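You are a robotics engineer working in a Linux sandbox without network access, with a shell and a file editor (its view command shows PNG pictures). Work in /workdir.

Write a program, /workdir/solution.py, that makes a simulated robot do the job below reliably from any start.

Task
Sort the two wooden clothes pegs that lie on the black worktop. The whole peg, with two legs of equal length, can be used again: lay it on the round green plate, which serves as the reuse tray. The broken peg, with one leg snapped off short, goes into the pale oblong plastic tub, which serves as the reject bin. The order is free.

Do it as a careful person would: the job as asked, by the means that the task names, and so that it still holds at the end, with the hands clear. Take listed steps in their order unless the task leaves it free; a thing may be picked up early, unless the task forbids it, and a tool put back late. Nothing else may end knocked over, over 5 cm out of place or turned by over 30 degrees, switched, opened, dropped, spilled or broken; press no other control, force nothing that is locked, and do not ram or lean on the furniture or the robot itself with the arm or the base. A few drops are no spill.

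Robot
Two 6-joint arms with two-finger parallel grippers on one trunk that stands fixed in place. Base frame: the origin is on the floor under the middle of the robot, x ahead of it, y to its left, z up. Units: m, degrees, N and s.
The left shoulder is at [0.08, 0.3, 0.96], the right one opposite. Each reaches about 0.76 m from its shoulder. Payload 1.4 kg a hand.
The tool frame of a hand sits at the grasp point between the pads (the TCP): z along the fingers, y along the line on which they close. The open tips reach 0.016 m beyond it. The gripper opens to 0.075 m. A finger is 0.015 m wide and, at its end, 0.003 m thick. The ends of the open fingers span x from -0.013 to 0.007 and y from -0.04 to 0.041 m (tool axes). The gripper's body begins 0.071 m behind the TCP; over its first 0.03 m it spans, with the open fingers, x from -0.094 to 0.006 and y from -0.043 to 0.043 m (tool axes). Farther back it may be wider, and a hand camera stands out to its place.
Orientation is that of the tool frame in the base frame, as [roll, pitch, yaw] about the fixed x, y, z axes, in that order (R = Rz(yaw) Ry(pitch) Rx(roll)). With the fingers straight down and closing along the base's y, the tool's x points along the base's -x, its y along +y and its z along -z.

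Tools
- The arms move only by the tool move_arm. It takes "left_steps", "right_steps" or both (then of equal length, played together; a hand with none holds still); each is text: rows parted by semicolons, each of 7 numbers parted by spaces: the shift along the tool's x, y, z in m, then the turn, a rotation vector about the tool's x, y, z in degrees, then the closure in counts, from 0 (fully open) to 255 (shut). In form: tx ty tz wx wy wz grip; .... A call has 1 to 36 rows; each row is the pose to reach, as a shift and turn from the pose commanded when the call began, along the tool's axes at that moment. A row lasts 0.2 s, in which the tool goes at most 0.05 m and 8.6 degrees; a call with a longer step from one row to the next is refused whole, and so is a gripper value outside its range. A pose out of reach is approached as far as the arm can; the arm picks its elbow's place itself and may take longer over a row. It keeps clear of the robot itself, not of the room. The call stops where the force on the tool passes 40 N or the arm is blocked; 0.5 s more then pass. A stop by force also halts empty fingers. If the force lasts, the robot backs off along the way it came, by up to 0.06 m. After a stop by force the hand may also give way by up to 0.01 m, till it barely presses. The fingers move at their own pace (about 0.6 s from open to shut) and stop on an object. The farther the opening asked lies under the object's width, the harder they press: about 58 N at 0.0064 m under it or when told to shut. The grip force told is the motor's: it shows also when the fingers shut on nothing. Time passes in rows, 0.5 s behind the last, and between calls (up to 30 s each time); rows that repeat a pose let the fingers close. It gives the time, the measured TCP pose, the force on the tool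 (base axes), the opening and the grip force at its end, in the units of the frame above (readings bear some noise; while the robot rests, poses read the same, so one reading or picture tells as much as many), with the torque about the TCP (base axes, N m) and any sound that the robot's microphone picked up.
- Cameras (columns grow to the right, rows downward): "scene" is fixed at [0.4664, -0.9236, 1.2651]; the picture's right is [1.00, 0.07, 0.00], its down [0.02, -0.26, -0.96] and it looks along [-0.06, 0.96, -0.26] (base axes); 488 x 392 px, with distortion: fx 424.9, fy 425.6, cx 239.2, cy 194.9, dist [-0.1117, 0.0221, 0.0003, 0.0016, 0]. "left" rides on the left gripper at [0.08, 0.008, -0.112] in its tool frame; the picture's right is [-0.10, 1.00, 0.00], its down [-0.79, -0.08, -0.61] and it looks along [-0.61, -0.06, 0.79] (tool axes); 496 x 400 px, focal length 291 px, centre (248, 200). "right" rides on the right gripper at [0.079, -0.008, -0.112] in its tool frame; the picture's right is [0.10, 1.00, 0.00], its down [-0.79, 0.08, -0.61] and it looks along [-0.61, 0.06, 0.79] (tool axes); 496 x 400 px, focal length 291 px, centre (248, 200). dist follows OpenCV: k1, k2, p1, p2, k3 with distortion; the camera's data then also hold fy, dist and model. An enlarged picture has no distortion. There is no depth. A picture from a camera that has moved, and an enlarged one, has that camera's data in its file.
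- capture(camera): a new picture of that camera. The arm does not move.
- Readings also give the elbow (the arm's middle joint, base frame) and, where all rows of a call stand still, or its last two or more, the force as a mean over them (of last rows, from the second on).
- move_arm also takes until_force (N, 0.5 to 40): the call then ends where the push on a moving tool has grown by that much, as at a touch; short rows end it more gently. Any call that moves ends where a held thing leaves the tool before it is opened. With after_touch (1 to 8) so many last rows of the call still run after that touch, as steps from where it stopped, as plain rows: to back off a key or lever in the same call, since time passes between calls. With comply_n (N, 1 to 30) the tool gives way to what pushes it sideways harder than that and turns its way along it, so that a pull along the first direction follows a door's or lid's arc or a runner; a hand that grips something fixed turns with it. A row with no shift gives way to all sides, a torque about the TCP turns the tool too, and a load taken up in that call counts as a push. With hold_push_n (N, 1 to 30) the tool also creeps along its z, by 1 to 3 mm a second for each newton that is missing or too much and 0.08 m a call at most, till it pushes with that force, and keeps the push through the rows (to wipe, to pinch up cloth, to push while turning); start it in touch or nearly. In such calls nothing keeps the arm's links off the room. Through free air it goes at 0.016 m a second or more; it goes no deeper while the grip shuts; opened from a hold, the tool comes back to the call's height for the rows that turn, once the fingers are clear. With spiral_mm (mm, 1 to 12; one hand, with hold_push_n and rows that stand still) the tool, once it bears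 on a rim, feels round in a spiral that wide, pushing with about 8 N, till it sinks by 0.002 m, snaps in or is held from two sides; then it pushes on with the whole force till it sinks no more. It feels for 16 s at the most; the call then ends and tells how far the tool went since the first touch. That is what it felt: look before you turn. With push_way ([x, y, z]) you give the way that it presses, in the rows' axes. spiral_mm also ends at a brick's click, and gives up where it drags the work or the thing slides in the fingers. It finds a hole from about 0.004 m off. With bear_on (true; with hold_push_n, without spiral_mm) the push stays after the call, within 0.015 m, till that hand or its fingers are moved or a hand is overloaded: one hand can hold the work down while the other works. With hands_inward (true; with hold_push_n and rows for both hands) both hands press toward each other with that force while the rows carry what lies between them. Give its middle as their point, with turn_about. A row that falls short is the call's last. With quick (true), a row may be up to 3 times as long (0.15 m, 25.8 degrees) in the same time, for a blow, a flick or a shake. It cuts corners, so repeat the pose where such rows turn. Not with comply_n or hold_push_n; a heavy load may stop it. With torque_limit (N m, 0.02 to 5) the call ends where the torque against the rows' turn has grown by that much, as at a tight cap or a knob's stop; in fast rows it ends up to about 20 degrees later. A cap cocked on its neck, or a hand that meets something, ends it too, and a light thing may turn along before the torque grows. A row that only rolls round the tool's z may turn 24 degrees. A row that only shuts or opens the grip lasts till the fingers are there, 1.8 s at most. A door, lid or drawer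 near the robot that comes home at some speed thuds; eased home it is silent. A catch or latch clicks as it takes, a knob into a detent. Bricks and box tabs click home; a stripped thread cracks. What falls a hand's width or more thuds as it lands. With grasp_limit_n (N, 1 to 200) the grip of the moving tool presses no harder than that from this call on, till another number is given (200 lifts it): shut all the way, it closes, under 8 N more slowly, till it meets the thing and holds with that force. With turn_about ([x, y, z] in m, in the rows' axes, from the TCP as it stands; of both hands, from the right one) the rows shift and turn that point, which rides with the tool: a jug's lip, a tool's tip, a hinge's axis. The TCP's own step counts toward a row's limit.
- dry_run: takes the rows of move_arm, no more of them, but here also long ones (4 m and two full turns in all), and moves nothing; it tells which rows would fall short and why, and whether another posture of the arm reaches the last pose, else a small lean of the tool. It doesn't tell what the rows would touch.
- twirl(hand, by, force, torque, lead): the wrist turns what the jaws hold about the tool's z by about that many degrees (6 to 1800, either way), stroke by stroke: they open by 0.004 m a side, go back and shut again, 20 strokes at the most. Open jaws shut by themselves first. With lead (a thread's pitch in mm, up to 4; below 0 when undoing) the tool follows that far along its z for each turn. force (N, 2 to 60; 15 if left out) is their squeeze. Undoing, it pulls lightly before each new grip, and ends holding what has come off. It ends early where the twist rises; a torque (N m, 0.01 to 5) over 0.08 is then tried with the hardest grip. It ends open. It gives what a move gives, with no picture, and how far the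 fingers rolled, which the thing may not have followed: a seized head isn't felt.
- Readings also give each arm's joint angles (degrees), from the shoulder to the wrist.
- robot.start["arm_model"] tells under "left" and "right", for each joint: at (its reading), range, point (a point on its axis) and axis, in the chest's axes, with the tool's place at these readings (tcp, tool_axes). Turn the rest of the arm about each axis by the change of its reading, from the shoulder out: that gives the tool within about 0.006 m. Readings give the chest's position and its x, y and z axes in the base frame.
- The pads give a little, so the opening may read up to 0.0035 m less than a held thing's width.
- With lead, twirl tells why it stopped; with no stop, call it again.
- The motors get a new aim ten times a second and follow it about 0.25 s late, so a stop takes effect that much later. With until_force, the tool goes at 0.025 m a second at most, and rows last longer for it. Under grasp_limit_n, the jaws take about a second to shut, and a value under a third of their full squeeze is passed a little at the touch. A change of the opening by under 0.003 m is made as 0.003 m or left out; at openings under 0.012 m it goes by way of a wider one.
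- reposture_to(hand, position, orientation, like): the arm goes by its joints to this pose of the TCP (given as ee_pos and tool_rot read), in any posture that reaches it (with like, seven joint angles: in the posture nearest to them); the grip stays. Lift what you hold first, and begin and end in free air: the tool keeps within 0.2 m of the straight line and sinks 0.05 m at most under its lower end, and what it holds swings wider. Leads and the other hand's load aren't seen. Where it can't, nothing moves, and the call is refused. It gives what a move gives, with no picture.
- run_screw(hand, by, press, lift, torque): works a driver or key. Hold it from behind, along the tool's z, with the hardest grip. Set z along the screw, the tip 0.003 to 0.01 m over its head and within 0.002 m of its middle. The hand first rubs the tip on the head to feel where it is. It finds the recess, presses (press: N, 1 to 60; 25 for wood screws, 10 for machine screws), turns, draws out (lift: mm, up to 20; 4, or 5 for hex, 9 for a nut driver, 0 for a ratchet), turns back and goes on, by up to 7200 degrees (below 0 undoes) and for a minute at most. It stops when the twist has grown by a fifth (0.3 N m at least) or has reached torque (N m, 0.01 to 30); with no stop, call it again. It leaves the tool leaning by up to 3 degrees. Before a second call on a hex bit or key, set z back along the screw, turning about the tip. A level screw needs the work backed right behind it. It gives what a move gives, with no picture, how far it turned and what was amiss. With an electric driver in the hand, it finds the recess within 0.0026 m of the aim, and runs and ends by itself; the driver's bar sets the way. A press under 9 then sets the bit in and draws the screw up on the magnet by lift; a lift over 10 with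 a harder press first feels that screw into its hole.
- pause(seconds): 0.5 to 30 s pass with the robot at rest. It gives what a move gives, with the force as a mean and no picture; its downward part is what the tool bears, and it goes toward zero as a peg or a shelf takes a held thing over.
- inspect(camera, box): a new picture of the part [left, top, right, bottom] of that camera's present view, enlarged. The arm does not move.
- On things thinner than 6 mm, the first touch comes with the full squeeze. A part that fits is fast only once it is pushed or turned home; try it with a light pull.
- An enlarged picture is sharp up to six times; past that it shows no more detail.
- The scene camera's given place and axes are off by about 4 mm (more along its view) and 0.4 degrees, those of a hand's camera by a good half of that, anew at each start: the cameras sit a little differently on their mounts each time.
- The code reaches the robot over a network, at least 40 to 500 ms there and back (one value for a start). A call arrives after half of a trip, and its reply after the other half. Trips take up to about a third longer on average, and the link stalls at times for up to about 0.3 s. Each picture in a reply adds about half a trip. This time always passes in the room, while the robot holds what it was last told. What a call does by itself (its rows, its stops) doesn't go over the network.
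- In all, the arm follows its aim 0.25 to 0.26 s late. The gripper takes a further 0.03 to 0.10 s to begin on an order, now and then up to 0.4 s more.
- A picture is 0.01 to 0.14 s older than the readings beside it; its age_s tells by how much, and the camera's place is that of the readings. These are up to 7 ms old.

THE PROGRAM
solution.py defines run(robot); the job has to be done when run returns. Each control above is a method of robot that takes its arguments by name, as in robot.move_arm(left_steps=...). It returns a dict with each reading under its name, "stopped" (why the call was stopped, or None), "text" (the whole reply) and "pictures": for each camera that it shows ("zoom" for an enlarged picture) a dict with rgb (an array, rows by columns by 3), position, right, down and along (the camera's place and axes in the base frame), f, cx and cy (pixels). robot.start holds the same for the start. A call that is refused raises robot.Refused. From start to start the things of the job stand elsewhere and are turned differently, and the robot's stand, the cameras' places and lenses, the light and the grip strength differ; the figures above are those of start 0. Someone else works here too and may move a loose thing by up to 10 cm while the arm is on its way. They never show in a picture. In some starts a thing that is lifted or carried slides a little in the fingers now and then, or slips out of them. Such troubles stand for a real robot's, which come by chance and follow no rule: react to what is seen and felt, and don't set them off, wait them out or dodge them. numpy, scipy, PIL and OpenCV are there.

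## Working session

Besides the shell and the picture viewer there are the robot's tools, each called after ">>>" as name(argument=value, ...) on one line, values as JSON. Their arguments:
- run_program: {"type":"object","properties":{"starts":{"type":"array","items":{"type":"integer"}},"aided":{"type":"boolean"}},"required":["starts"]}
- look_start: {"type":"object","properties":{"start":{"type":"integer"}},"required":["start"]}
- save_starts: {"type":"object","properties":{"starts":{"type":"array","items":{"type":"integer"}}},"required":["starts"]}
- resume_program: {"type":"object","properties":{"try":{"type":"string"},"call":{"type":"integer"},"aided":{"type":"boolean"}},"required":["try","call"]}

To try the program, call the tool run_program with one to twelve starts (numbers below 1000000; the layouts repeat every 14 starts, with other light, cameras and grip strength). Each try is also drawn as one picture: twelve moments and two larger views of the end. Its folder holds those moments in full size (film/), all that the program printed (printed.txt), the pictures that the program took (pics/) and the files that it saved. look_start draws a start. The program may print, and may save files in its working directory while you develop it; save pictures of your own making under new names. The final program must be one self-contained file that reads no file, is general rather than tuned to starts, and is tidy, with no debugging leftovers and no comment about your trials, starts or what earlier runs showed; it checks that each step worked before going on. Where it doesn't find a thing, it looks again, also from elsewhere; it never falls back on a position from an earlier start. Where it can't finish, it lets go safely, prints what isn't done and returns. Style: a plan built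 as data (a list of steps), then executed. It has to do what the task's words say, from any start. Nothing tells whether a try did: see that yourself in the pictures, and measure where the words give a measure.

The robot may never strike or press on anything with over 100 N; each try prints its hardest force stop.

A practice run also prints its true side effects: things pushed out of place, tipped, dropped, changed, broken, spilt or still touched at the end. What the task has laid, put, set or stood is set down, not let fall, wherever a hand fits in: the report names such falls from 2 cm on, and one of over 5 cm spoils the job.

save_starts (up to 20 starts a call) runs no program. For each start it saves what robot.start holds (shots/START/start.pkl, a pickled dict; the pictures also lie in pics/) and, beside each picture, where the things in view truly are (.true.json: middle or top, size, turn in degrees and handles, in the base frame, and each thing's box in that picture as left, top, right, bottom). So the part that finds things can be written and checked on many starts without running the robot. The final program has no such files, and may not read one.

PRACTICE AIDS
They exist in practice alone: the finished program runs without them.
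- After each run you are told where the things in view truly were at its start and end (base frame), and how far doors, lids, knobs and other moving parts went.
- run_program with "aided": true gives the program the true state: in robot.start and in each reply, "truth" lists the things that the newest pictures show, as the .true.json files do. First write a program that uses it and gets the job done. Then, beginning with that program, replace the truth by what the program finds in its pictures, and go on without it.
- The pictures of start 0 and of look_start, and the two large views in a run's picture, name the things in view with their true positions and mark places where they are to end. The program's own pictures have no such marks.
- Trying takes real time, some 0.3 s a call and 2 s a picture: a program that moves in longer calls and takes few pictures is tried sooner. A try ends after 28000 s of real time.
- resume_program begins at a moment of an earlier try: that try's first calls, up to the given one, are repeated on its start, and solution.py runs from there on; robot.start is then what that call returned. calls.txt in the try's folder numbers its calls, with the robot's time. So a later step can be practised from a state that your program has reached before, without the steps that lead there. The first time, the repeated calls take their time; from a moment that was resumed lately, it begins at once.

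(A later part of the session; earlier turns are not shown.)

View /workdir/runs/024_start61/film.png

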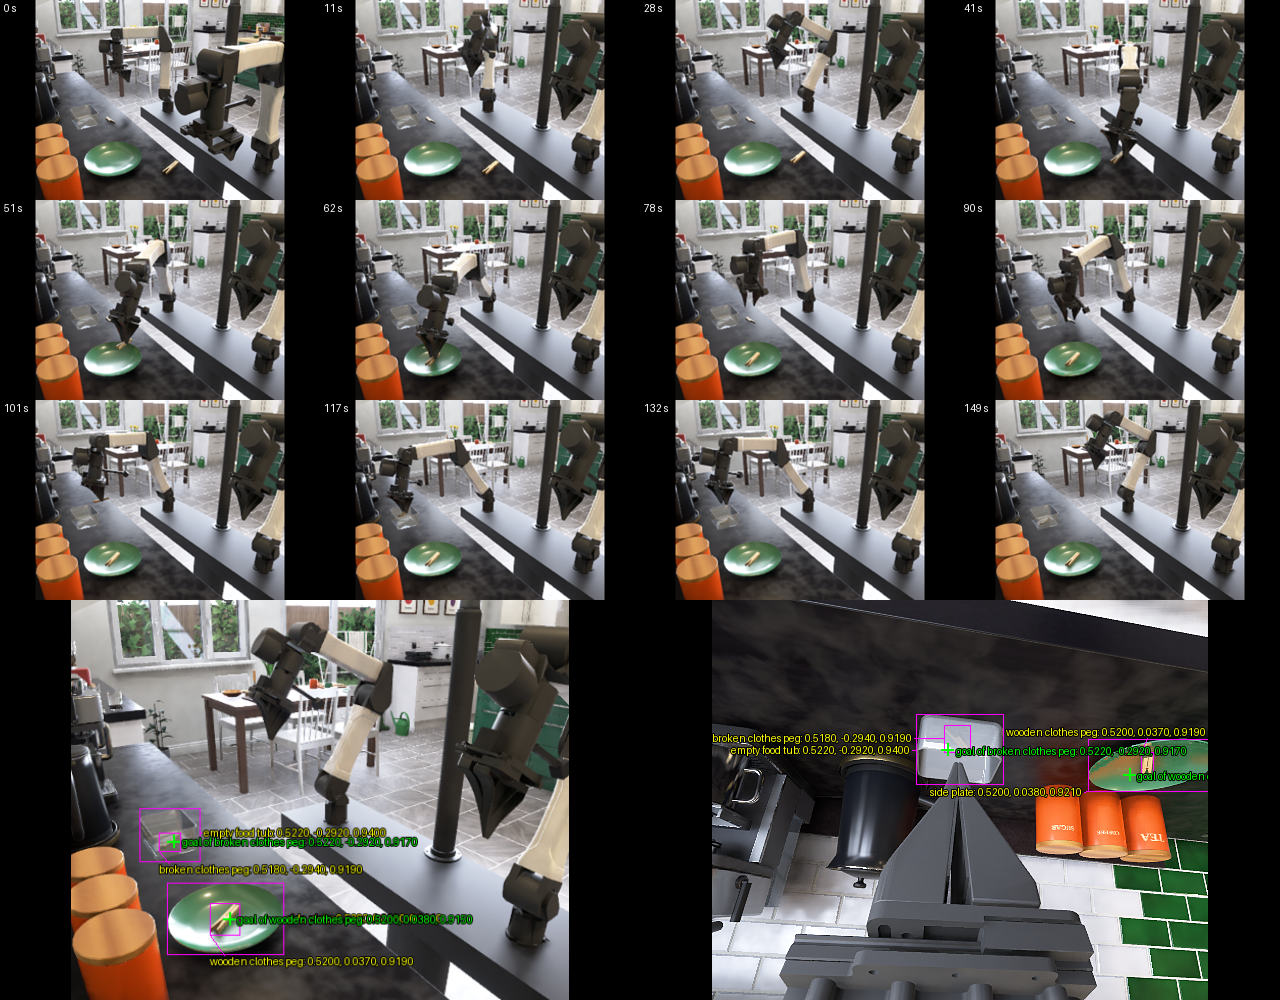

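>>> run_program(starts=[66,67,68,69,70,71,72,73,74,75,76,77], aided=false)

```text
start 66: the program ran to its end; ended at 136 s after 77 calls; force stops 0; side effects: none; picture: runs/025_start66/film.png
truly, at the start (base frame, m): wooden clothes peg middle [0.508, 0.109, 0.914], turned 137.0 degrees; side plate top [0.504, -0.077, 0.915], turned -176.0 degrees; broken clothes peg middle [0.367, -0.223, 0.915], turned -53.0 degrees; empty food tub middle [0.509, -0.343, 0.94], turned -133.0 degrees; hob front left knob middle [0.46, 0.45, 0.93], turned to 0.0 degrees (shut 0.0, open 160.0); double oven main temperature dial middle [0.35, 0.525, 0.798], turned to 0.0 degrees (shut 0.0, open 260.0); wooden canister lid middle [0.7, 0.109, 1.035], turned -90.0 degrees; orange canister middle [0.7, 0.109, 0.971], turned -76.0 degrees; side plate middle [0.504, -0.077, 0.921], turned -176.0 degrees
truly, at the end (base frame, m): wooden clothes peg middle [0.51, -0.081, 0.919], turned 140.0 degrees; side plate top [0.504, -0.077, 0.915], turned -176.0 degrees; broken clothes peg middle [0.507, -0.343, 0.919], turned 45.0 degrees; empty food tub middle [0.509, -0.343, 0.94], turned -133.0 degrees; hob front left knob middle [0.46, 0.45, 0.93], turned to 0.0 degrees (shut 0.0, open 160.0); side plate middle [0.504, -0.077, 0.921], turned -176.0 degrees; hob back left knob middle [0.577, 0.45, 0.93], turned to 0.0 degrees (shut 0.0, open 160.0)
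truly, parts that move: hob front left knob turns from 0 (shut) to 160 (open) degrees: 0 at the start, 0 to 0 on the way, 0 at the end; double oven main temperature dial turns from 0 (shut) to 260 (open) degrees: 0 at the start, 0 to 0 on the way, 0 at the end; hob back left knob turns from 0 (shut) to 160 (open) degrees: 0 at the start, 0 to 0 on the way, 0 at the end; pan top drawer slides from 0 (shut) to 445 (open) mm: 0 at the start, 0 to 0 on the way, 0 at the end; hob back right knob turns from 0 (shut) to 160 (open) degrees: 0 at the start, 0 to 0 on the way, 0 at the end; kettle lid turns from 0 (shut) to 82 (open) degrees: -0 at the start, -0 to -0 on the way, -0 at the end; kettle switch turns from 0 (shut) to 14 (open) degrees: 0 at the start, 0 to 0 on the way, 0 at the end; brew head clamp lever turns from 0 (shut) to 80 (open) degrees: 0 at the start, 0 to 0 on the way, 0 at the end
Done: the whole peg to the plate.
Done: the broken peg to the tub.

start 67: the program ran to its end; ended at 134 s after 77 calls; force stops 0; side effects: none; picture: runs/025_start67/film.png
truly, at the start (base frame, m): wooden clothes peg middle [0.472, 0.159, 0.914], turned -122.0 degrees; side plate top [0.514, 0.003, 0.915], turned -92.0 degrees; broken clothes peg middle [0.418, -0.225, 0.915], turned 175.0 degrees; empty food tub middle [0.611, -0.226, 0.94], turned -84.0 degrees; hob front left knob middle [0.46, 0.5, 0.93], turned to 0.0 degrees (shut 0.0, open 160.0); double oven main temperature dial middle [0.35, 0.575, 0.798], turned to 0.0 degrees (shut 0.0, open 260.0); side plate middle [0.514, 0.003, 0.921], turned -92.0 degrees; wooden canister lid middle [0.738, 0.216, 1.034], turned -90.0 degrees; orange canister middle [0.738, 0.216, 0.971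], turned -76.0 degrees
truly, at the end (base frame, m): wooden clothes peg middle [0.52, 0.005, 0.919], turned 147.0 degrees; side plate top [0.514, 0.003, 0.915], turned -92.0 degrees; broken clothes peg middle [0.609, -0.222, 0.919], turned -172.0 degrees; empty food tub middle [0.611, -0.227, 0.94], turned -84.0 degrees; hob front left knob middle [0.46, 0.5, 0.93], turned to 0.0 degrees (shut 0.0, open 160.0); hob back left knob middle [0.577, 0.5, 0.93], turned to 0.0 degrees (shut 0.0, open 160.0)
truly, parts that move: hob front left knob turns from 0 (shut) to 160 (open) degrees: 0 at the start, 0 to 0 on the way, 0 at the end; double oven main temperature dial turns from 0 (shut) to 260 (open) degrees: 0 at the start, 0 to 0 on the way, 0 at the end; hob back left knob turns from 0 (shut) to 160 (open) degrees: 0 at the start, 0 to 0 on the way, 0 at the end; pan top drawer slides from 0 (shut) to 445 (open) mm: 0 at the start, 0 to 0 on the way, 0 at the end; hob back right knob turns from 0 (shut) to 160 (open) degrees: 0 at the start, 0 to 0 on the way, 0 at the end; pan middle drawer slides from 0 (shut) to 445 (open) mm: 0 at the start, 0 to 0 on the way, 0 at the end; kettle lid turns from 0 (shut) to 82 (open) degrees: -0 at the start, -0 to -0 on the way, -0 at the end; kettle switch turns from 0 (shut) to 14 (open) degrees: 0 at the start, 0 to 0 on the way, 0 at the end
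Done: the whole peg to the plate.
Done: the broken peg to the tub.

start 68: the program ran to its end; ended at 147 s after 76 calls; force stops 0; side effects: none; picture: runs/025_start68/film.png
truly, at the start (base frame, m): wooden clothes peg middle [0.362, 0.198, 0.914], turned 2.0 degrees; side plate top [0.499, 0.031, 0.915], turned 177.0 degrees; broken clothes peg middle [0.378, -0.205, 0.915], turned -16.0 degrees; empty food tub middle [0.526, -0.184, 0.94], turned -18.0 degrees; double oven main temperature dial middle [0.35, 0.425, 0.798], turned to 0.0 degrees (shut 0.0, open 260.0); double oven main function dial middle [0.35, 0.525, 0.798], turned to 0.0 degrees (shut 0.0, open 180.0); hob front left knob middle [0.46, 0.35, 0.93], turned to 0.0 degrees (shut 0.0, open 160.0); hob back left knob middle [0.577, 0.35, 0.93], turned to 0.0 degrees (shut 0.0, open 160.0); double oven top function dial middle [0.35, 0.775, 0.798], turned to 0.0 degrees (shut 0.0, open 180.0)
truly, at the end (base frame, m): wooden clothes peg middle [0.501, 0.035, 0.919], turned -32.0 degrees; side plate top [0.499, 0.031, 0.915], turned 177.0 degrees; broken clothes peg middle [0.521, -0.183, 0.919], turned -16.0 degrees; empty food tub middle [0.526, -0.184, 0.94], turned -18.0 degrees; hob front left knob middle [0.46, 0.35, 0.93], turned to 0.0 degrees (shut 0.0, open 160.0); hob back left knob middle [0.577, 0.35, 0.93], turned to 0.0 degrees (shut 0.0, open 160.0); side plate middle [0.499, 0.031, 0.921], turned 177.0 degrees
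truly, parts that move: double oven main temperature dial turns from 0 (shut) to 260 (open) degrees: 0 at the start, 0 to 0 on the way, 0 at the end; double oven main function dial turns from 0 (shut) to 180 (open) degrees: 0 at the start, 0 to 0 on the way, 0 at the end; hob front left knob turns from 0 (shut) to 160 (open) degrees: 0 at the start, 0 to 0 on the way, 0 at the end; hob back left knob turns from 0 (shut) to 160 (open) degrees: 0 at the start, 0 to 0 on the way, 0 at the end; double oven top function dial turns from 0 (shut) to 180 (open) degrees: 0 at the start, 0 to 0 on the way, 0 at the end; hob back right knob turns from 0 (shut) to 160 (open) degrees: 0 at the start, 0 to 0 on the way, 0 at the end; pan top drawer slides from 0 (shut) to 445 (open) mm: 0 at the start, 0 to 0 on the way, 0 at the end
Done: the whole peg to the plate.
Done: the broken peg to the tub.

start 69: the program ran to its end; ended at 162 s after 84 calls; force stops 0; side effects: none; picture: runs/025_start69/film.png
truly, at the start (base frame, m): wooden clothes peg middle [0.401, 0.164, 0.914], turned -75.0 degrees; side plate top [0.574, 0.204, 0.915], turned -84.0 degrees; broken clothes peg middle [0.413, -0.082, 0.915], turned -103.0 degrees; empty food tub middle [0.547, -0.194, 0.94], turned 165.0 degrees; side plate middle [0.574, 0.204, 0.921], turned -84.0 degrees; pan top drawer middle [0.619, 0.091, 0.744], slid to 0.0 (shut 0.0, open 0.445)
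truly, at the end (base frame, m): wooden clothes peg middle [0.577, 0.205, 0.919], turned -10.0 degrees; side plate top [0.574, 0.204, 0.915], turned -84.0 degrees; broken clothes peg middle [0.547, -0.194, 0.919], turned 162.0 degrees; empty food tub middle [0.547, -0.194, 0.94], turned 165.0 degrees; side plate middle [0.574, 0.204, 0.921], turned -84.0 degrees; hob front left knob middle [0.51, 0.6, 0.93], turned to 0.0 degrees (shut 0.0, open 160.0)
truly, parts that move: pan top drawer slides from 0 (shut) to 445 (open) mm: 0 at the start, 0 to 0 on the way, 0 at the end; hob front left knob turns from 0 (shut) to 160 (open) degrees: 0 at the start, 0 to 0 on the way, 0 at the end; kettle lid turns from 0 (shut) to 82 (open) degrees: -0 at the start, -0 to -0 on the way, -0 at the end; kettle switch turns from 0 (shut) to 14 (open) degrees: 0 at the start, 0 to 0 on the way, 0 at the end; brew head clamp lever turns from 0 (shut) to 80 (open) degrees: 0 at the start, 0 to 0 on the way, 0 at the end
Done: the whole peg to the plate.
Done: the broken peg to the tub.

start 70: the program ran to its end; ended at 125 s after 77 calls; force stops 0; side effects: none; picture: runs/025_start70/film.png
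truly, at the start (base frame, m): wooden clothes peg middle [0.433, 0.091, 0.914], turned 162.0 degrees; side plate top [0.52, -0.061, 0.915], turned -90.0 degrees; broken clothes peg middle [0.43, -0.386, 0.915], turned -17.0 degrees; empty food tub middle [0.416, -0.242, 0.94], turned -102.0 degrees; hob front left knob middle [0.46, 0.4, 0.93], turned to 0.0 degrees (shut 0.0, open 160.0); double oven main temperature dial middle [0.35, 0.475, 0.798], turned to 0.0 degrees (shut 0.0, open 260.0); hob back left knob middle [0.577, 0.4, 0.93], turned to 0.0 degrees (shut 0.0, open 160.0); double oven main function dial middle [0.35, 0.575, 0.798], turned to 0.0 degrees (shut 0.0, open 180.0); hob back right knob middle [0.693, 0.4, 0.93], turned to 0.0 degrees (shut 0.0, open 160.0); side plate middle [0.52, -0.061, 0.921], turned -90.0 degrees
truly, at the end (base frame, m): wooden clothes peg middle [0.523, -0.062, 0.919], turned 141.0 degrees; side plate top [0.52, -0.061, 0.915], turned -90.0 degrees; broken clothes peg middle [0.413, -0.241, 0.919], turned 79.0 degrees; empty food tub middle [0.412, -0.241, 0.94], turned -103.0 degrees; hob front left knob middle [0.46, 0.4, 0.93], turned to 0.0 degrees (shut 0.0, open 160.0); hob back left knob middle [0.577, 0.4, 0.93], turned to 0.0 degrees (shut 0.0, open 160.0); side plate middle [0.52, -0.061, 0.921], turned -90.0 degrees
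truly, parts that move: hob front left knob turns from 0 (shut) to 160 (open) degrees: 0 at the start, 0 to 0 on the way, 0 at the end; double oven main temperature dial turns from 0 (shut) to 260 (open) degrees: 0 at the start, 0 to 0 on the way, 0 at the end; hob back left knob turns from 0 (shut) to 160 (open) degrees: 0 at the start, 0 to 0 on the way, 0 at the end; double oven main function dial turns from 0 (shut) to 180 (open) degrees: 0 at the start, 0 to 0 on the way, 0 at the end; hob back right knob turns from 0 (shut) to 160 (open) degrees: 0 at the start, 0 to 0 on the way, 0 at the end; pan top drawer slides from 0 (shut) to 445 (open) mm: 0 at the start, 0 to 0 on the way, 0 at the end; kettle lid turns from 0 (shut) to 82 (open) degrees: -0 at the start, -0 to -0 on the way, -0 at the end; kettle switch turns from 0 (shut) to 14 (open) degrees: 0 at the start, 0 to 0 on the way, 0 at the end
Done: the whole peg to the plate.
Done: the broken peg to the tub.

start 71: the program ran to its end; ended at 145 s after 79 calls; force stops 0; side effects: none; picture: runs/025_start71/film.png
truly, at the start (base frame, m): wooden clothes peg middle [0.404, 0.22, 0.914], turned 144.0 degrees; side plate top [0.558, 0.044, 0.915], turned 99.0 degrees; broken clothes peg middle [0.413, -0.227, 0.915], turned -20.0 degrees; empty food tub middle [0.553, -0.203, 0.94], turned -149.0 degrees; side plate middle [0.558, 0.044, 0.921], turned 99.0 degrees; hob front left knob middle [0.51, 0.6, 0.93], turned to 0.0 degrees (shut 0.0, open 160.0); pan top drawer middle [0.619, 0.091, 0.744], slid to 0.0 (shut 0.0, open 0.445); hob back left knob middle [0.627, 0.6, 0.93], turned to 0.0 degrees (shut 0.0, open 160.0)
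truly, at the end (base frame, m): wooden clothes peg middle [0.563, 0.044, 0.919], turned 153.0 degrees; side plate top [0.558, 0.044, 0.915], turned 100.0 degrees; broken clothes peg middle [0.552, -0.202, 0.919], turned 32.0 degrees; empty food tub middle [0.553, -0.203, 0.94], turned -149.0 degrees; hob front left knob middle [0.51, 0.6, 0.93], turned to 0.0 degrees (shut 0.0, open 160.0)
truly, parts that move: hob front left knob turns from 0 (shut) to 160 (open) degrees: 0 at the start, 0 to 0 on the way, 0 at the end; pan top drawer slides from 0 (shut) to 445 (open) mm: 0 at the start, 0 to 0 on the way, 0 at the end; hob back left knob turns from 0 (shut) to 160 (open) degrees: 0 at the start, 0 to 0 on the way, 0 at the end; pan middle drawer slides from 0 (shut) to 445 (open) mm: 0 at the start, 0 to 0 on the way, 0 at the end; kettle lid turns from 0 (shut) to 82 (open) degrees: -0 at the start, -0 to -0 on the way, -0 at the end; kettle switch turns from 0 (shut) to 14 (open) degrees: 0 at the start, 0 to 0 on the way, 0 at the end
Done: the whole peg to the plate.
Done: the broken peg to the tub.

start 72: the program ran to its end; ended at 139 s after 79 calls; force stops 0; side effects: none; picture: runs/025_start72/film.png
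truly, at the start (base frame, m): wooden clothes peg middle [0.442, 0.388, 0.914], turned 80.0 degrees; side plate top [0.442, 0.198, 0.915], turned -168.0 degrees; broken clothes peg middle [0.503, -0.131, 0.915], turned 121.0 degrees; empty food tub middle [0.618, -0.119, 0.94], turned 173.0 degrees; hob front left knob middle [0.46, 0.5, 0.93], turned to 0.0 degrees (shut 0.0, open 160.0); double oven main temperature dial middle [0.35, 0.575, 0.798], turned to 0.0 degrees (shut 0.0, open 260.0); double oven main function dial middle [0.35, 0.675, 0.798], turned to 0.0 degrees (shut 0.0, open 180.0); hob back left knob middle [0.577, 0.5, 0.93], turned to 0.0 degrees (shut 0.0, open 160.0); side plate middle [0.442, 0.198, 0.921], turned -168.0 degrees
truly, at the end (base frame, m): wooden clothes peg middle [0.447, 0.195, 0.919], turned -16.0 degrees; side plate top [0.442, 0.198, 0.915], turned -168.0 degrees; broken clothes peg middle [0.637, -0.202, 0.919], turned 172.0 degrees; empty food tub middle [0.637, -0.208, 0.94], turned 173.0 degrees; side plate middle [0.442, 0.198, 0.921], turned -168.0 degrees; hob front left knob middle [0.46, 0.5, 0.93], turned to 0.0 degrees (shut 0.0, open 160.0); hob back left knob middle [0.577, 0.5, 0.93], turned to 0.0 degrees (shut 0.0, open 160.0)
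truly, parts that move: hob front left knob turns from 0 (shut) to 160 (open) degrees: 0 at the start, 0 to 0 on the way, 0 at the end; double oven main temperature dial turns from 0 (shut) to 260 (open) degrees: 0 at the start, 0 to 0 on the way, 0 at the end; double oven main function dial turns from 0 (shut) to 180 (open) degrees: 0 at the start, 0 to 0 on the way, 0 at the end; hob back left knob turns from 0 (shut) to 160 (open) degrees: 0 at the start, 0 to 0 on the way, 0 at the end; hob back right knob turns from 0 (shut) to 160 (open) degrees: 0 at the start, 0 to 0 on the way, 0 at the end; hob front right knob turns from 0 (shut) to 160 (open) degrees: 0 at the start, 0 to 0 on the way, 0 at the end; pan top drawer slides from 0 (shut) to 445 (open) mm: 0 at the start, 0 to 0 on the way, 0 at the end; kettle lid turns from 0 (shut) to 82 (open) degrees: -0 at the start, -0 to -0 on the way, -0 at the end
Done: the whole peg to the plate.
Done: the broken peg to the tub.

start 73: the program ran to its end; ended at 135 s after 78 calls; force stops 0; side effects: none; picture: runs/025_start73/film.png
truly, at the start (base frame, m): wooden clothes peg middle [0.552, 0.269, 0.914], turned 94.0 degrees; side plate top [0.467, 0.055, 0.915], turned -79.0 degrees; broken clothes peg middle [0.451, -0.118, 0.915], turned -7.0 degrees; empty food tub middle [0.554, -0.231, 0.94], turned 0.0 degrees; side plate middle [0.467, 0.055, 0.921], turned -79.0 degrees; pan top drawer middle [0.619, 0.091, 0.744], slid to 0.0 (shut 0.0, open 0.445)
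truly, at the end (base frame, m): wooden clothes peg middle [0.466, 0.052, 0.919], turned 149.0 degrees; side plate top [0.467, 0.055, 0.915], turned -79.0 degrees; broken clothes peg middle [0.55, -0.23, 0.919], turned -2.0 degrees; empty food tub middle [0.554, -0.231, 0.94], turned 0.0 degrees; side plate middle [0.467, 0.055, 0.921], turned -79.0 degrees; hob front left knob middle [0.51, 0.6, 0.93], turned to 0.0 degrees (shut 0.0, open 160.0)
truly, parts that move: pan top drawer slides from 0 (shut) to 445 (open) mm: 0 at the start, 0 to 0 on the way, 0 at the end; hob front left knob turns from 0 (shut) to 160 (open) degrees: 0 at the start, 0 to 0 on the way, 0 at the end; hob back left knob turns from 0 (shut) to 160 (open) degrees: 0 at the start, 0 to 0 on the way, 0 at the end; hob back right knob turns from 0 (shut) to 160 (open) degrees: 0 at the start, 0 to 0 on the way, 0 at the end; kettle lid turns from 0 (shut) to 82 (open) degrees: -0 at the start, -0 to -0 on the way, -0 at the end; kettle switch turns from 0 (shut) to 14 (open) degrees: 0 at the start, 0 to 0 on the way, 0 at the end; brew head clamp lever turns from 0 (shut) to 80 (open) degrees: 0 at the start, 0 to 0 on the way, 0 at the end
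Done: the whole peg to the plate.
Done: the broken peg to the tub.

start 74: the program ran to its end; ended at 146 s after 74 calls; force stops 0; side effects: none; picture: runs/025_start74/film.png
truly, at the start (base frame, m): wooden clothes peg middle [0.411, 0.047, 0.914], turned 100.0 degrees; side plate top [0.529, -0.115, 0.915], turned 87.0 degrees; broken clothes peg middle [0.538, -0.446, 0.915], turned -154.0 degrees; empty food tub middle [0.432, -0.311, 0.94], turned -25.0 degrees; hob front left knob middle [0.46, 0.4, 0.93], turned to 0.0 degrees (shut 0.0, open 160.0); double oven main temperature dial middle [0.35, 0.475, 0.798], turned to 0.0 degrees (shut 0.0, open 260.0); hob back left knob middle [0.577, 0.4, 0.93], turned to 0.0 degrees (shut 0.0, open 160.0); double oven main function dial middle [0.35, 0.575, 0.798], turned to 0.0 degrees (shut 0.0, open 180.0); hob back right knob middle [0.693, 0.4, 0.93], turned to 0.0 degrees (shut 0.0, open 160.0)
truly, at the end (base frame, m): wooden clothes peg middle [0.533, -0.115, 0.919], turned 22.0 degrees; side plate top [0.529, -0.115, 0.915], turned 87.0 degrees; broken clothes peg middle [0.433, -0.31, 0.919], turned 158.0 degrees; empty food tub middle [0.432, -0.311, 0.94], turned -25.0 degrees; hob front left knob middle [0.46, 0.4, 0.93], turned to 0.0 degrees (shut 0.0, open 160.0); hob back left knob middle [0.577, 0.4, 0.93], turned to 0.0 degrees (shut 0.0, open 160.0); side plate middle [0.529, -0.115, 0.921], turned 87.0 degrees
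truly, parts that move: hob front left knob turns from 0 (shut) to 160 (open) degrees: 0 at the start, 0 to 0 on the way, 0 at the end; double oven main temperature dial turns from 0 (shut) to 260 (open) degrees: 0 at the start, 0 to 0 on the way, 0 at the end; hob back left knob turns from 0 (shut) to 160 (open) degrees: 0 at the start, 0 to 0 on the way, 0 at the end; double oven main function dial turns from 0 (shut) to 180 (open) degrees: 0 at the start, 0 to 0 on the way, 0 at the end; hob back right knob turns from 0 (shut) to 160 (open) degrees: 0 at the start, 0 to 0 on the way, 0 at the end; pan top drawer slides from 0 (shut) to 445 (open) mm: 0 at the start, 0 to 0 on the way, 0 at the end; kettle lid turns from 0 (shut) to 82 (open) degrees: -0 at the start, -0 to -0 on the way, -0 at the end
Done: the whole peg to the plate.
Done: the broken peg to the tub.

start 75: the program ran to its end; ended at 134 s after 77 calls; force stops 0; side effects: none; picture: runs/025_start75/film.png
truly, at the start (base frame, m): wooden clothes peg middle [0.377, 0.17, 0.914], turned 19.0 degrees; side plate top [0.52, 0.038, 0.915], turned -90.0 degrees; broken clothes peg middle [0.42, -0.249, 0.915], turned 96.0 degrees; empty food tub middle [0.522, -0.292, 0.94], turned 91.0 degrees; hob front left knob middle [0.46, 0.55, 0.93], turned to 0.0 degrees (shut 0.0, open 160.0); side plate middle [0.52, 0.038, 0.921], turned -90.0 degrees; hob back left knob middle [0.577, 0.55, 0.93], turned to 0.0 degrees (shut 0.0, open 160.0); espresso machine power button middle [0.576, -0.661, 1.162], slid to -0.0 (shut 0.0, open 0.003); wooden canister lid middle [0.7, 0.154, 1.034], turned -90.0 degrees; orange canister middle [0.7, 0.154, 0.971], turned -76.0 degrees
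truly, at the end (base frame, m): wooden clothes peg middle [0.519, 0.038, 0.919], turned -30.0 degrees; side plate top [0.52, 0.038, 0.915], turned -90.0 degrees; broken clothes peg middle [0.521, -0.293, 0.919], turned -148.0 degrees; empty food tub middle [0.522, -0.292, 0.94], turned 91.0 degrees; hob front left knob middle [0.46, 0.55, 0.93], turned to 0.0 degrees (shut 0.0, open 160.0); side plate middle [0.52, 0.038, 0.921], turned -90.0 degrees
truly, parts that move: hob front left knob turns from 0 (shut) to 160 (open) degrees: 0 at the start, 0 to 0 on the way, 0 at the end; hob back left knob turns from 0 (shut) to 160 (open) degrees: 0 at the start, 0 to 0 on the way, 0 at the end; espresso machine power button slides from 0 (shut) to 3 (open) mm: -0 at the start, -0 to -0 on the way, -0 at the end; pan top drawer slides from 0 (shut) to 445 (open) mm: 0 at the start, 0 to 0 on the way, 0 at the end; kettle lid turns from 0 (shut) to 82 (open) degrees: -0 at the start, -0 to -0 on the way, -0 at the end; kettle switch turns from 0 (shut) to 14 (open) degrees: 0 at the start, 0 to 0 on the way, 0 at the end
Done: the whole peg to the plate.
Done: the broken peg to the tub.

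start 76: the program ran to its end; ended at 150 s after 82 calls; force stops 0; side effects: none; picture: runs/025_start76/film.png
truly, at the start (base frame, m): wooden clothes peg middle [0.374, 0.197, 0.914], turned -90.0 degrees; side plate top [0.465, 0.022, 0.915], turned 80.0 degrees; broken clothes peg middle [0.391, -0.249, 0.915], turned 101.0 degrees; empty food tub middle [0.516, -0.285, 0.94], turned 93.0 degrees; hob front left knob middle [0.46, 0.35, 0.93], turned to 0.0 degrees (shut 0.0, open 160.0); double oven main temperature dial middle [0.35, 0.425, 0.798], turned to 0.0 degrees (shut 0.0, open 260.0); hob back left knob middle [0.577, 0.35, 0.93], turned to 0.0 degrees (shut 0.0, open 160.0); double oven main function dial middle [0.35, 0.525, 0.798], turned to 0.0 degrees (shut 0.0, open 180.0); side plate middle [0.465, 0.022, 0.921], turned 80.0 degrees; orange canister middle [0.7, 0.206, 0.971], turned -76.0 degrees; orange canister middle [0.7, 0.107, 0.971], turned -76.0 degrees
truly, at the end (base frame, m): wooden clothes peg middle [0.463, 0.024, 0.919], turned -35.0 degrees; side plate top [0.465, 0.022, 0.915], turned 80.0 degrees; broken clothes peg middle [0.516, -0.283, 0.919], turned 142.0 degrees; empty food tub middle [0.516, -0.285, 0.94], turned 93.0 degrees; hob front left knob middle [0.46, 0.35, 0.93], turned to 0.0 degrees (shut 0.0, open 160.0); hob back left knob middle [0.577, 0.35, 0.93], turned to 0.0 degrees (shut 0.0, open 160.0); side plate middle [0.465, 0.022, 0.921], turned 80.0 degrees
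truly, parts that move: hob front left knob turns from 0 (shut) to 160 (open) degrees: 0 at the start, 0 to 0 on the way, 0 at the end; double oven main temperature dial turns from 0 (shut) to 260 (open) degrees: 0 at the start, 0 to 0 on the way, 0 at the end; hob back left knob turns from 0 (shut) to 160 (open) degrees: 0 at the start, 0 to 0 on the way, 0 at the end; double oven main function dial turns from 0 (shut) to 180 (open) degrees: 0 at the start, 0 to 0 on the way, 0 at the end; hob back right knob turns from 0 (shut) to 160 (open) degrees: 0 at the start, 0 to 0 on the way, 0 at the end; pan top drawer slides from 0 (shut) to 445 (open) mm: 0 at the start, 0 to 0 on the way, 0 at the end; kettle lid turns from 0 (shut) to 82 (open) degrees: -0 at the start, -0 to -0 on the way, -0 at the end; kettle switch turns from 0 (shut) to 14 (open) degrees: 0 at the start, 0 to 0 on the way, 0 at the end
pick: the whole peg is not where it was seen
Done: the whole peg to the plate.
Done: the broken peg to the tub.

start 77: the program ran to its end; ended at 165 s after 81 calls; force stops 0; side effects: none; picture: runs/025_start77/film.png
truly, at the start (base frame, m): wooden clothes peg middle [0.424, 0.221, 0.914], turned -171.0 degrees; side plate top [0.505, 0.088, 0.915], turned 173.0 degrees; broken clothes peg middle [0.355, -0.293, 0.915], turned -76.0 degrees; empty food tub middle [0.47, -0.139, 0.94], turned 84.0 degrees; hob front left knob middle [0.46, 0.4, 0.93], turned to 0.0 degrees (shut 0.0, open 160.0); double oven main temperature dial middle [0.35, 0.475, 0.798], turned to 0.0 degrees (shut 0.0, open 260.0); hob back left knob middle [0.577, 0.4, 0.93], turned to 0.0 degrees (shut 0.0, open 160.0); side plate middle [0.505, 0.088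, 0.921], turned 173.0 degrees; wooden canister lid middle [0.7, 0.262, 1.034], turned -90.0 degrees; orange canister middle [0.7, 0.262, 0.971], turned -76.0 degrees; wooden canister lid middle [0.7, 0.163, 1.034], turned -90.0 degrees; orange canister middle [0.7, 0.163, 0.971], turned -76.0 degrees
truly, at the end (base frame, m): wooden clothes peg middle [0.506, 0.09, 0.919], turned 154.0 degrees; side plate top [0.505, 0.088, 0.915], turned 173.0 degrees; broken clothes peg middle [0.47, -0.143, 0.919], turned 81.0 degrees; empty food tub middle [0.47, -0.139, 0.94], turned 84.0 degrees; hob front left knob middle [0.46, 0.4, 0.93], turned to 0.0 degrees (shut 0.0, open 160.0); hob back left knob middle [0.577, 0.4, 0.93], turned to 0.0 degrees (shut 0.0, open 160.0); side plate middle [0.505, 0.088, 0.921], turned 173.0 degrees
truly, parts that move: hob front left knob turns from 0 (shut) to 160 (open) degrees: 0 at the start, 0 to 0 on the way, 0 at the end; double oven main temperature dial turns from 0 (shut) to 260 (open) degrees: 0 at the start, 0 to 0 on the way, 0 at the end; hob back left knob turns from 0 (shut) to 160 (open) degrees: 0 at the start, 0 to 0 on the way, 0 at the end; hob back right knob turns from 0 (shut) to 160 (open) degrees: 0 at the start, 0 to 0 on the way, 0 at the end; pan top drawer slides from 0 (shut) to 445 (open) mm: 0 at the start, 0 to 0 on the way, 0 at the end; hob front right knob turns from 0 (shut) to 160 (open) degrees: 0 at the start, 0 to 0 on the way, 0 at the end
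Done: the whole peg to the plate.
Done: the broken peg to the tub.
```

View /workdir/runs/025_start72/film.png

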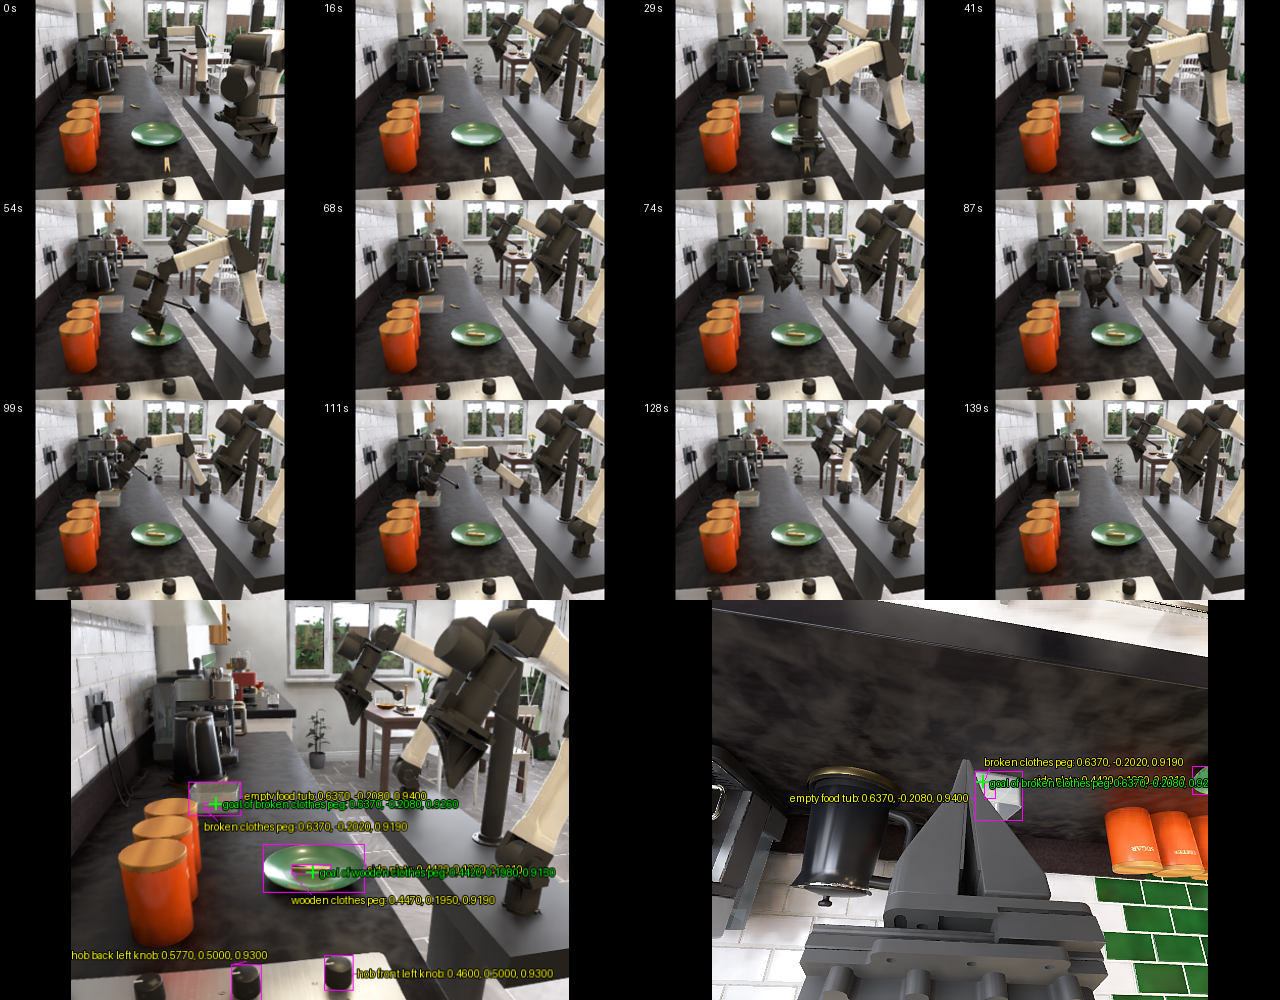

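View /workdir/runs/025_start76/film.png

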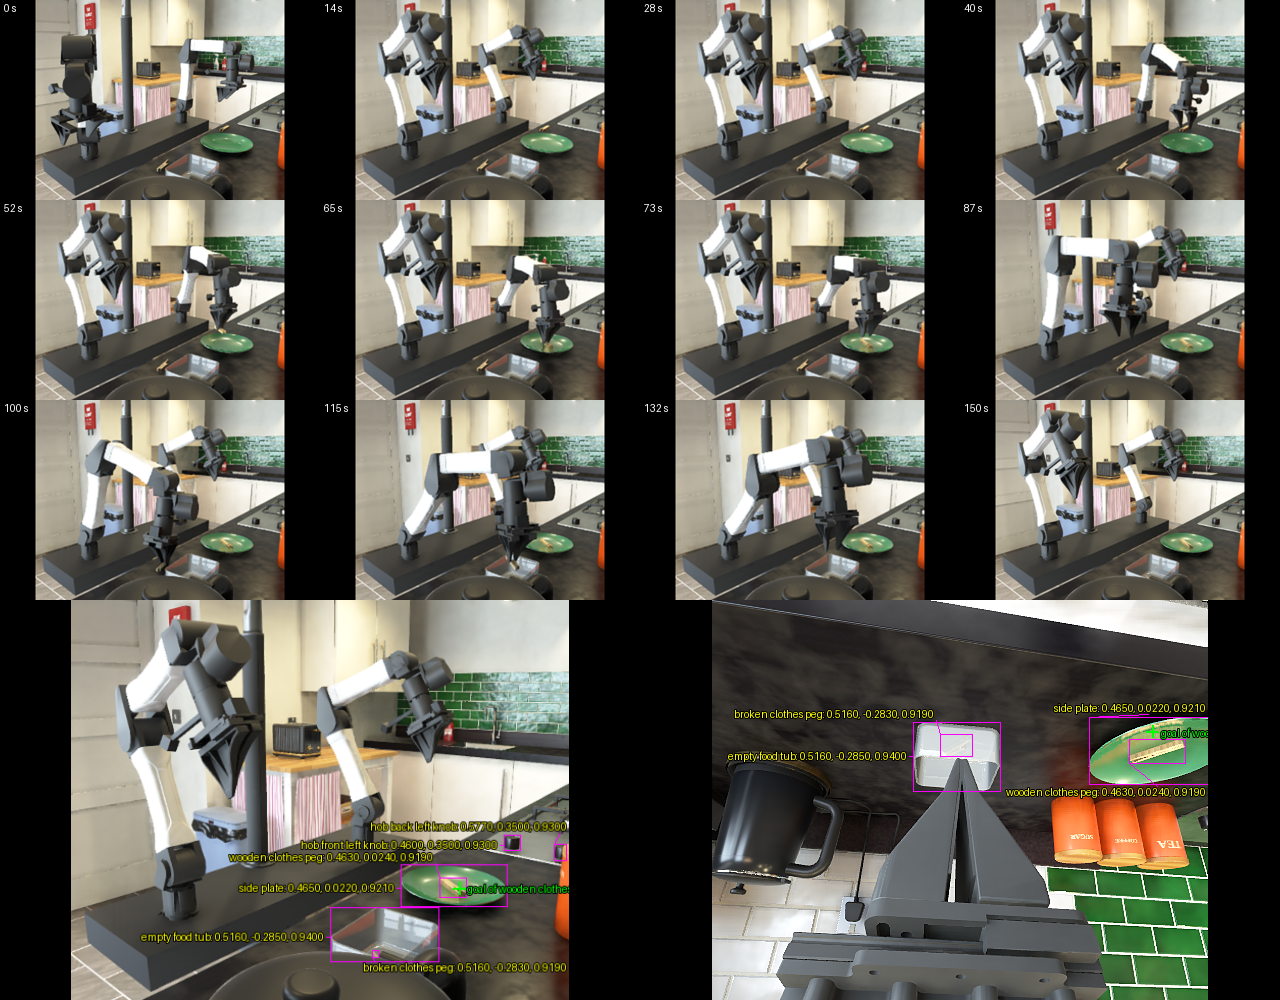

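```bash
cd /workdir && md5sum solution.py runs/024_start54/solution.py runs/025_start77/solution.py && ls runs/025_start72/pics | grep png | tr '\n' ' ' && echo && grep capture runs/025_start72/calls.txt | cut -c1-40 | tr '\n' ';' && echo && ls runs/025_start72/film
```

```text
0f2353a7bfcc8a1ac005e4e44f807228  solution.py
0f2353a7bfcc8a1ac005e4e44f807228  runs/024_start54/solution.py
0f2353a7bfcc8a1ac005e4e44f807228  runs/025_start77/solution.py
000_left.png 000_right.png 000_scene.png 002_left.png 005_left.png 007_right.png 010_right.png 013_left.png 015_left.png 017_left.png 028_left.png 031_left.png 033_left.png 035_left.png 040_left.png 045_left.png 048_left.png 051_right.png 053_right.png 055_right.png 058_right.png 060_right.png 070_right.png 073_right.png 075_right.png 077_right.png 080_right.png 084_right.png 089_right.png 092_right.png 094_right.png 096_left.png 099_left.png 
2 4.4 s capture;4 8.0 s capture;6 12.6 s capture;8 16.0 s capture;10 21.9 s capture;12 24.3 s capture;14 26.6 s capture;22 45.1 s capture;24 48.3 s capture;26 50.4 s capture;28 52.4 s capture;32 57.3 s capture;36 63.1 s capture;38 68.0 s capture;40 73.8 s capture;42 76.4 s capture;44 78.6 s capture;46 80.6 s capture;48 82.5 s capture;55 99.6 s capture;57 105.0 s capture;59 107.1 s capture;61 109.2 s capture;63 111.3 s capture;67 116.1 s capture;71 122.8 s capture;73 128.5 s capture;75 131.9 s capture;77 135.2 s capture;79 138.6 s capture;
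00_0s.png
01_16s.png
02_29s.png
03_41s.png
04_54s.png
05_68s.png
06_74s.png
07_87s.png
08_99s.png
09_111s.png
10_128s.png
11_139s.png
```

```bash
cd /workdir && python - <<'E'
from PIL import Image, ImageDraw
import json, os
def sheet(items, out, cols):
    W,H=372,300
    S=Image.new('RGB',(W*cols,H*((len(items)+cols-1)//cols)))
    for i,p in enumerate(items):
        im=Image.open(p).convert('RGB').resize((W,H))
        j=json.load(open(p[:-4]+'.json'))
        pos=j.get('position')
        ImageDraw.Draw(im).text((4,4),p.split('/')[1][4:]+' '+os.path.basename(p)[:-4]+' '+str([round(v,3) for v in pos]),fill='yellow')
        S.paste(im,(W*(i%cols),H*(i//cols)))
    S.save(out)
a=[f'runs/025_start72/pics/{n}_right.png' for n in ('010','051','053','055','058','060','070','073')]
l=sorted(f for f in os.listdir('runs/025_start76/pics') if f.endswith('left.png'))
print(l)
a+= ['runs/025_start76/pics/'+f for f in l[2:6]]
sheet(a,'dev/check72.png',4)
E
```

```text
['000_left.png', '002_left.png', '005_left.png', '013_left.png', '015_left.png', '018_left.png', '021_left.png', '023_left.png', '025_left.png', '035_left.png', '038_left.png', '040_left.png', '042_left.png', '047_left.png', '052_left.png', '055_left.png', '100_left.png', '102_left.png']
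```

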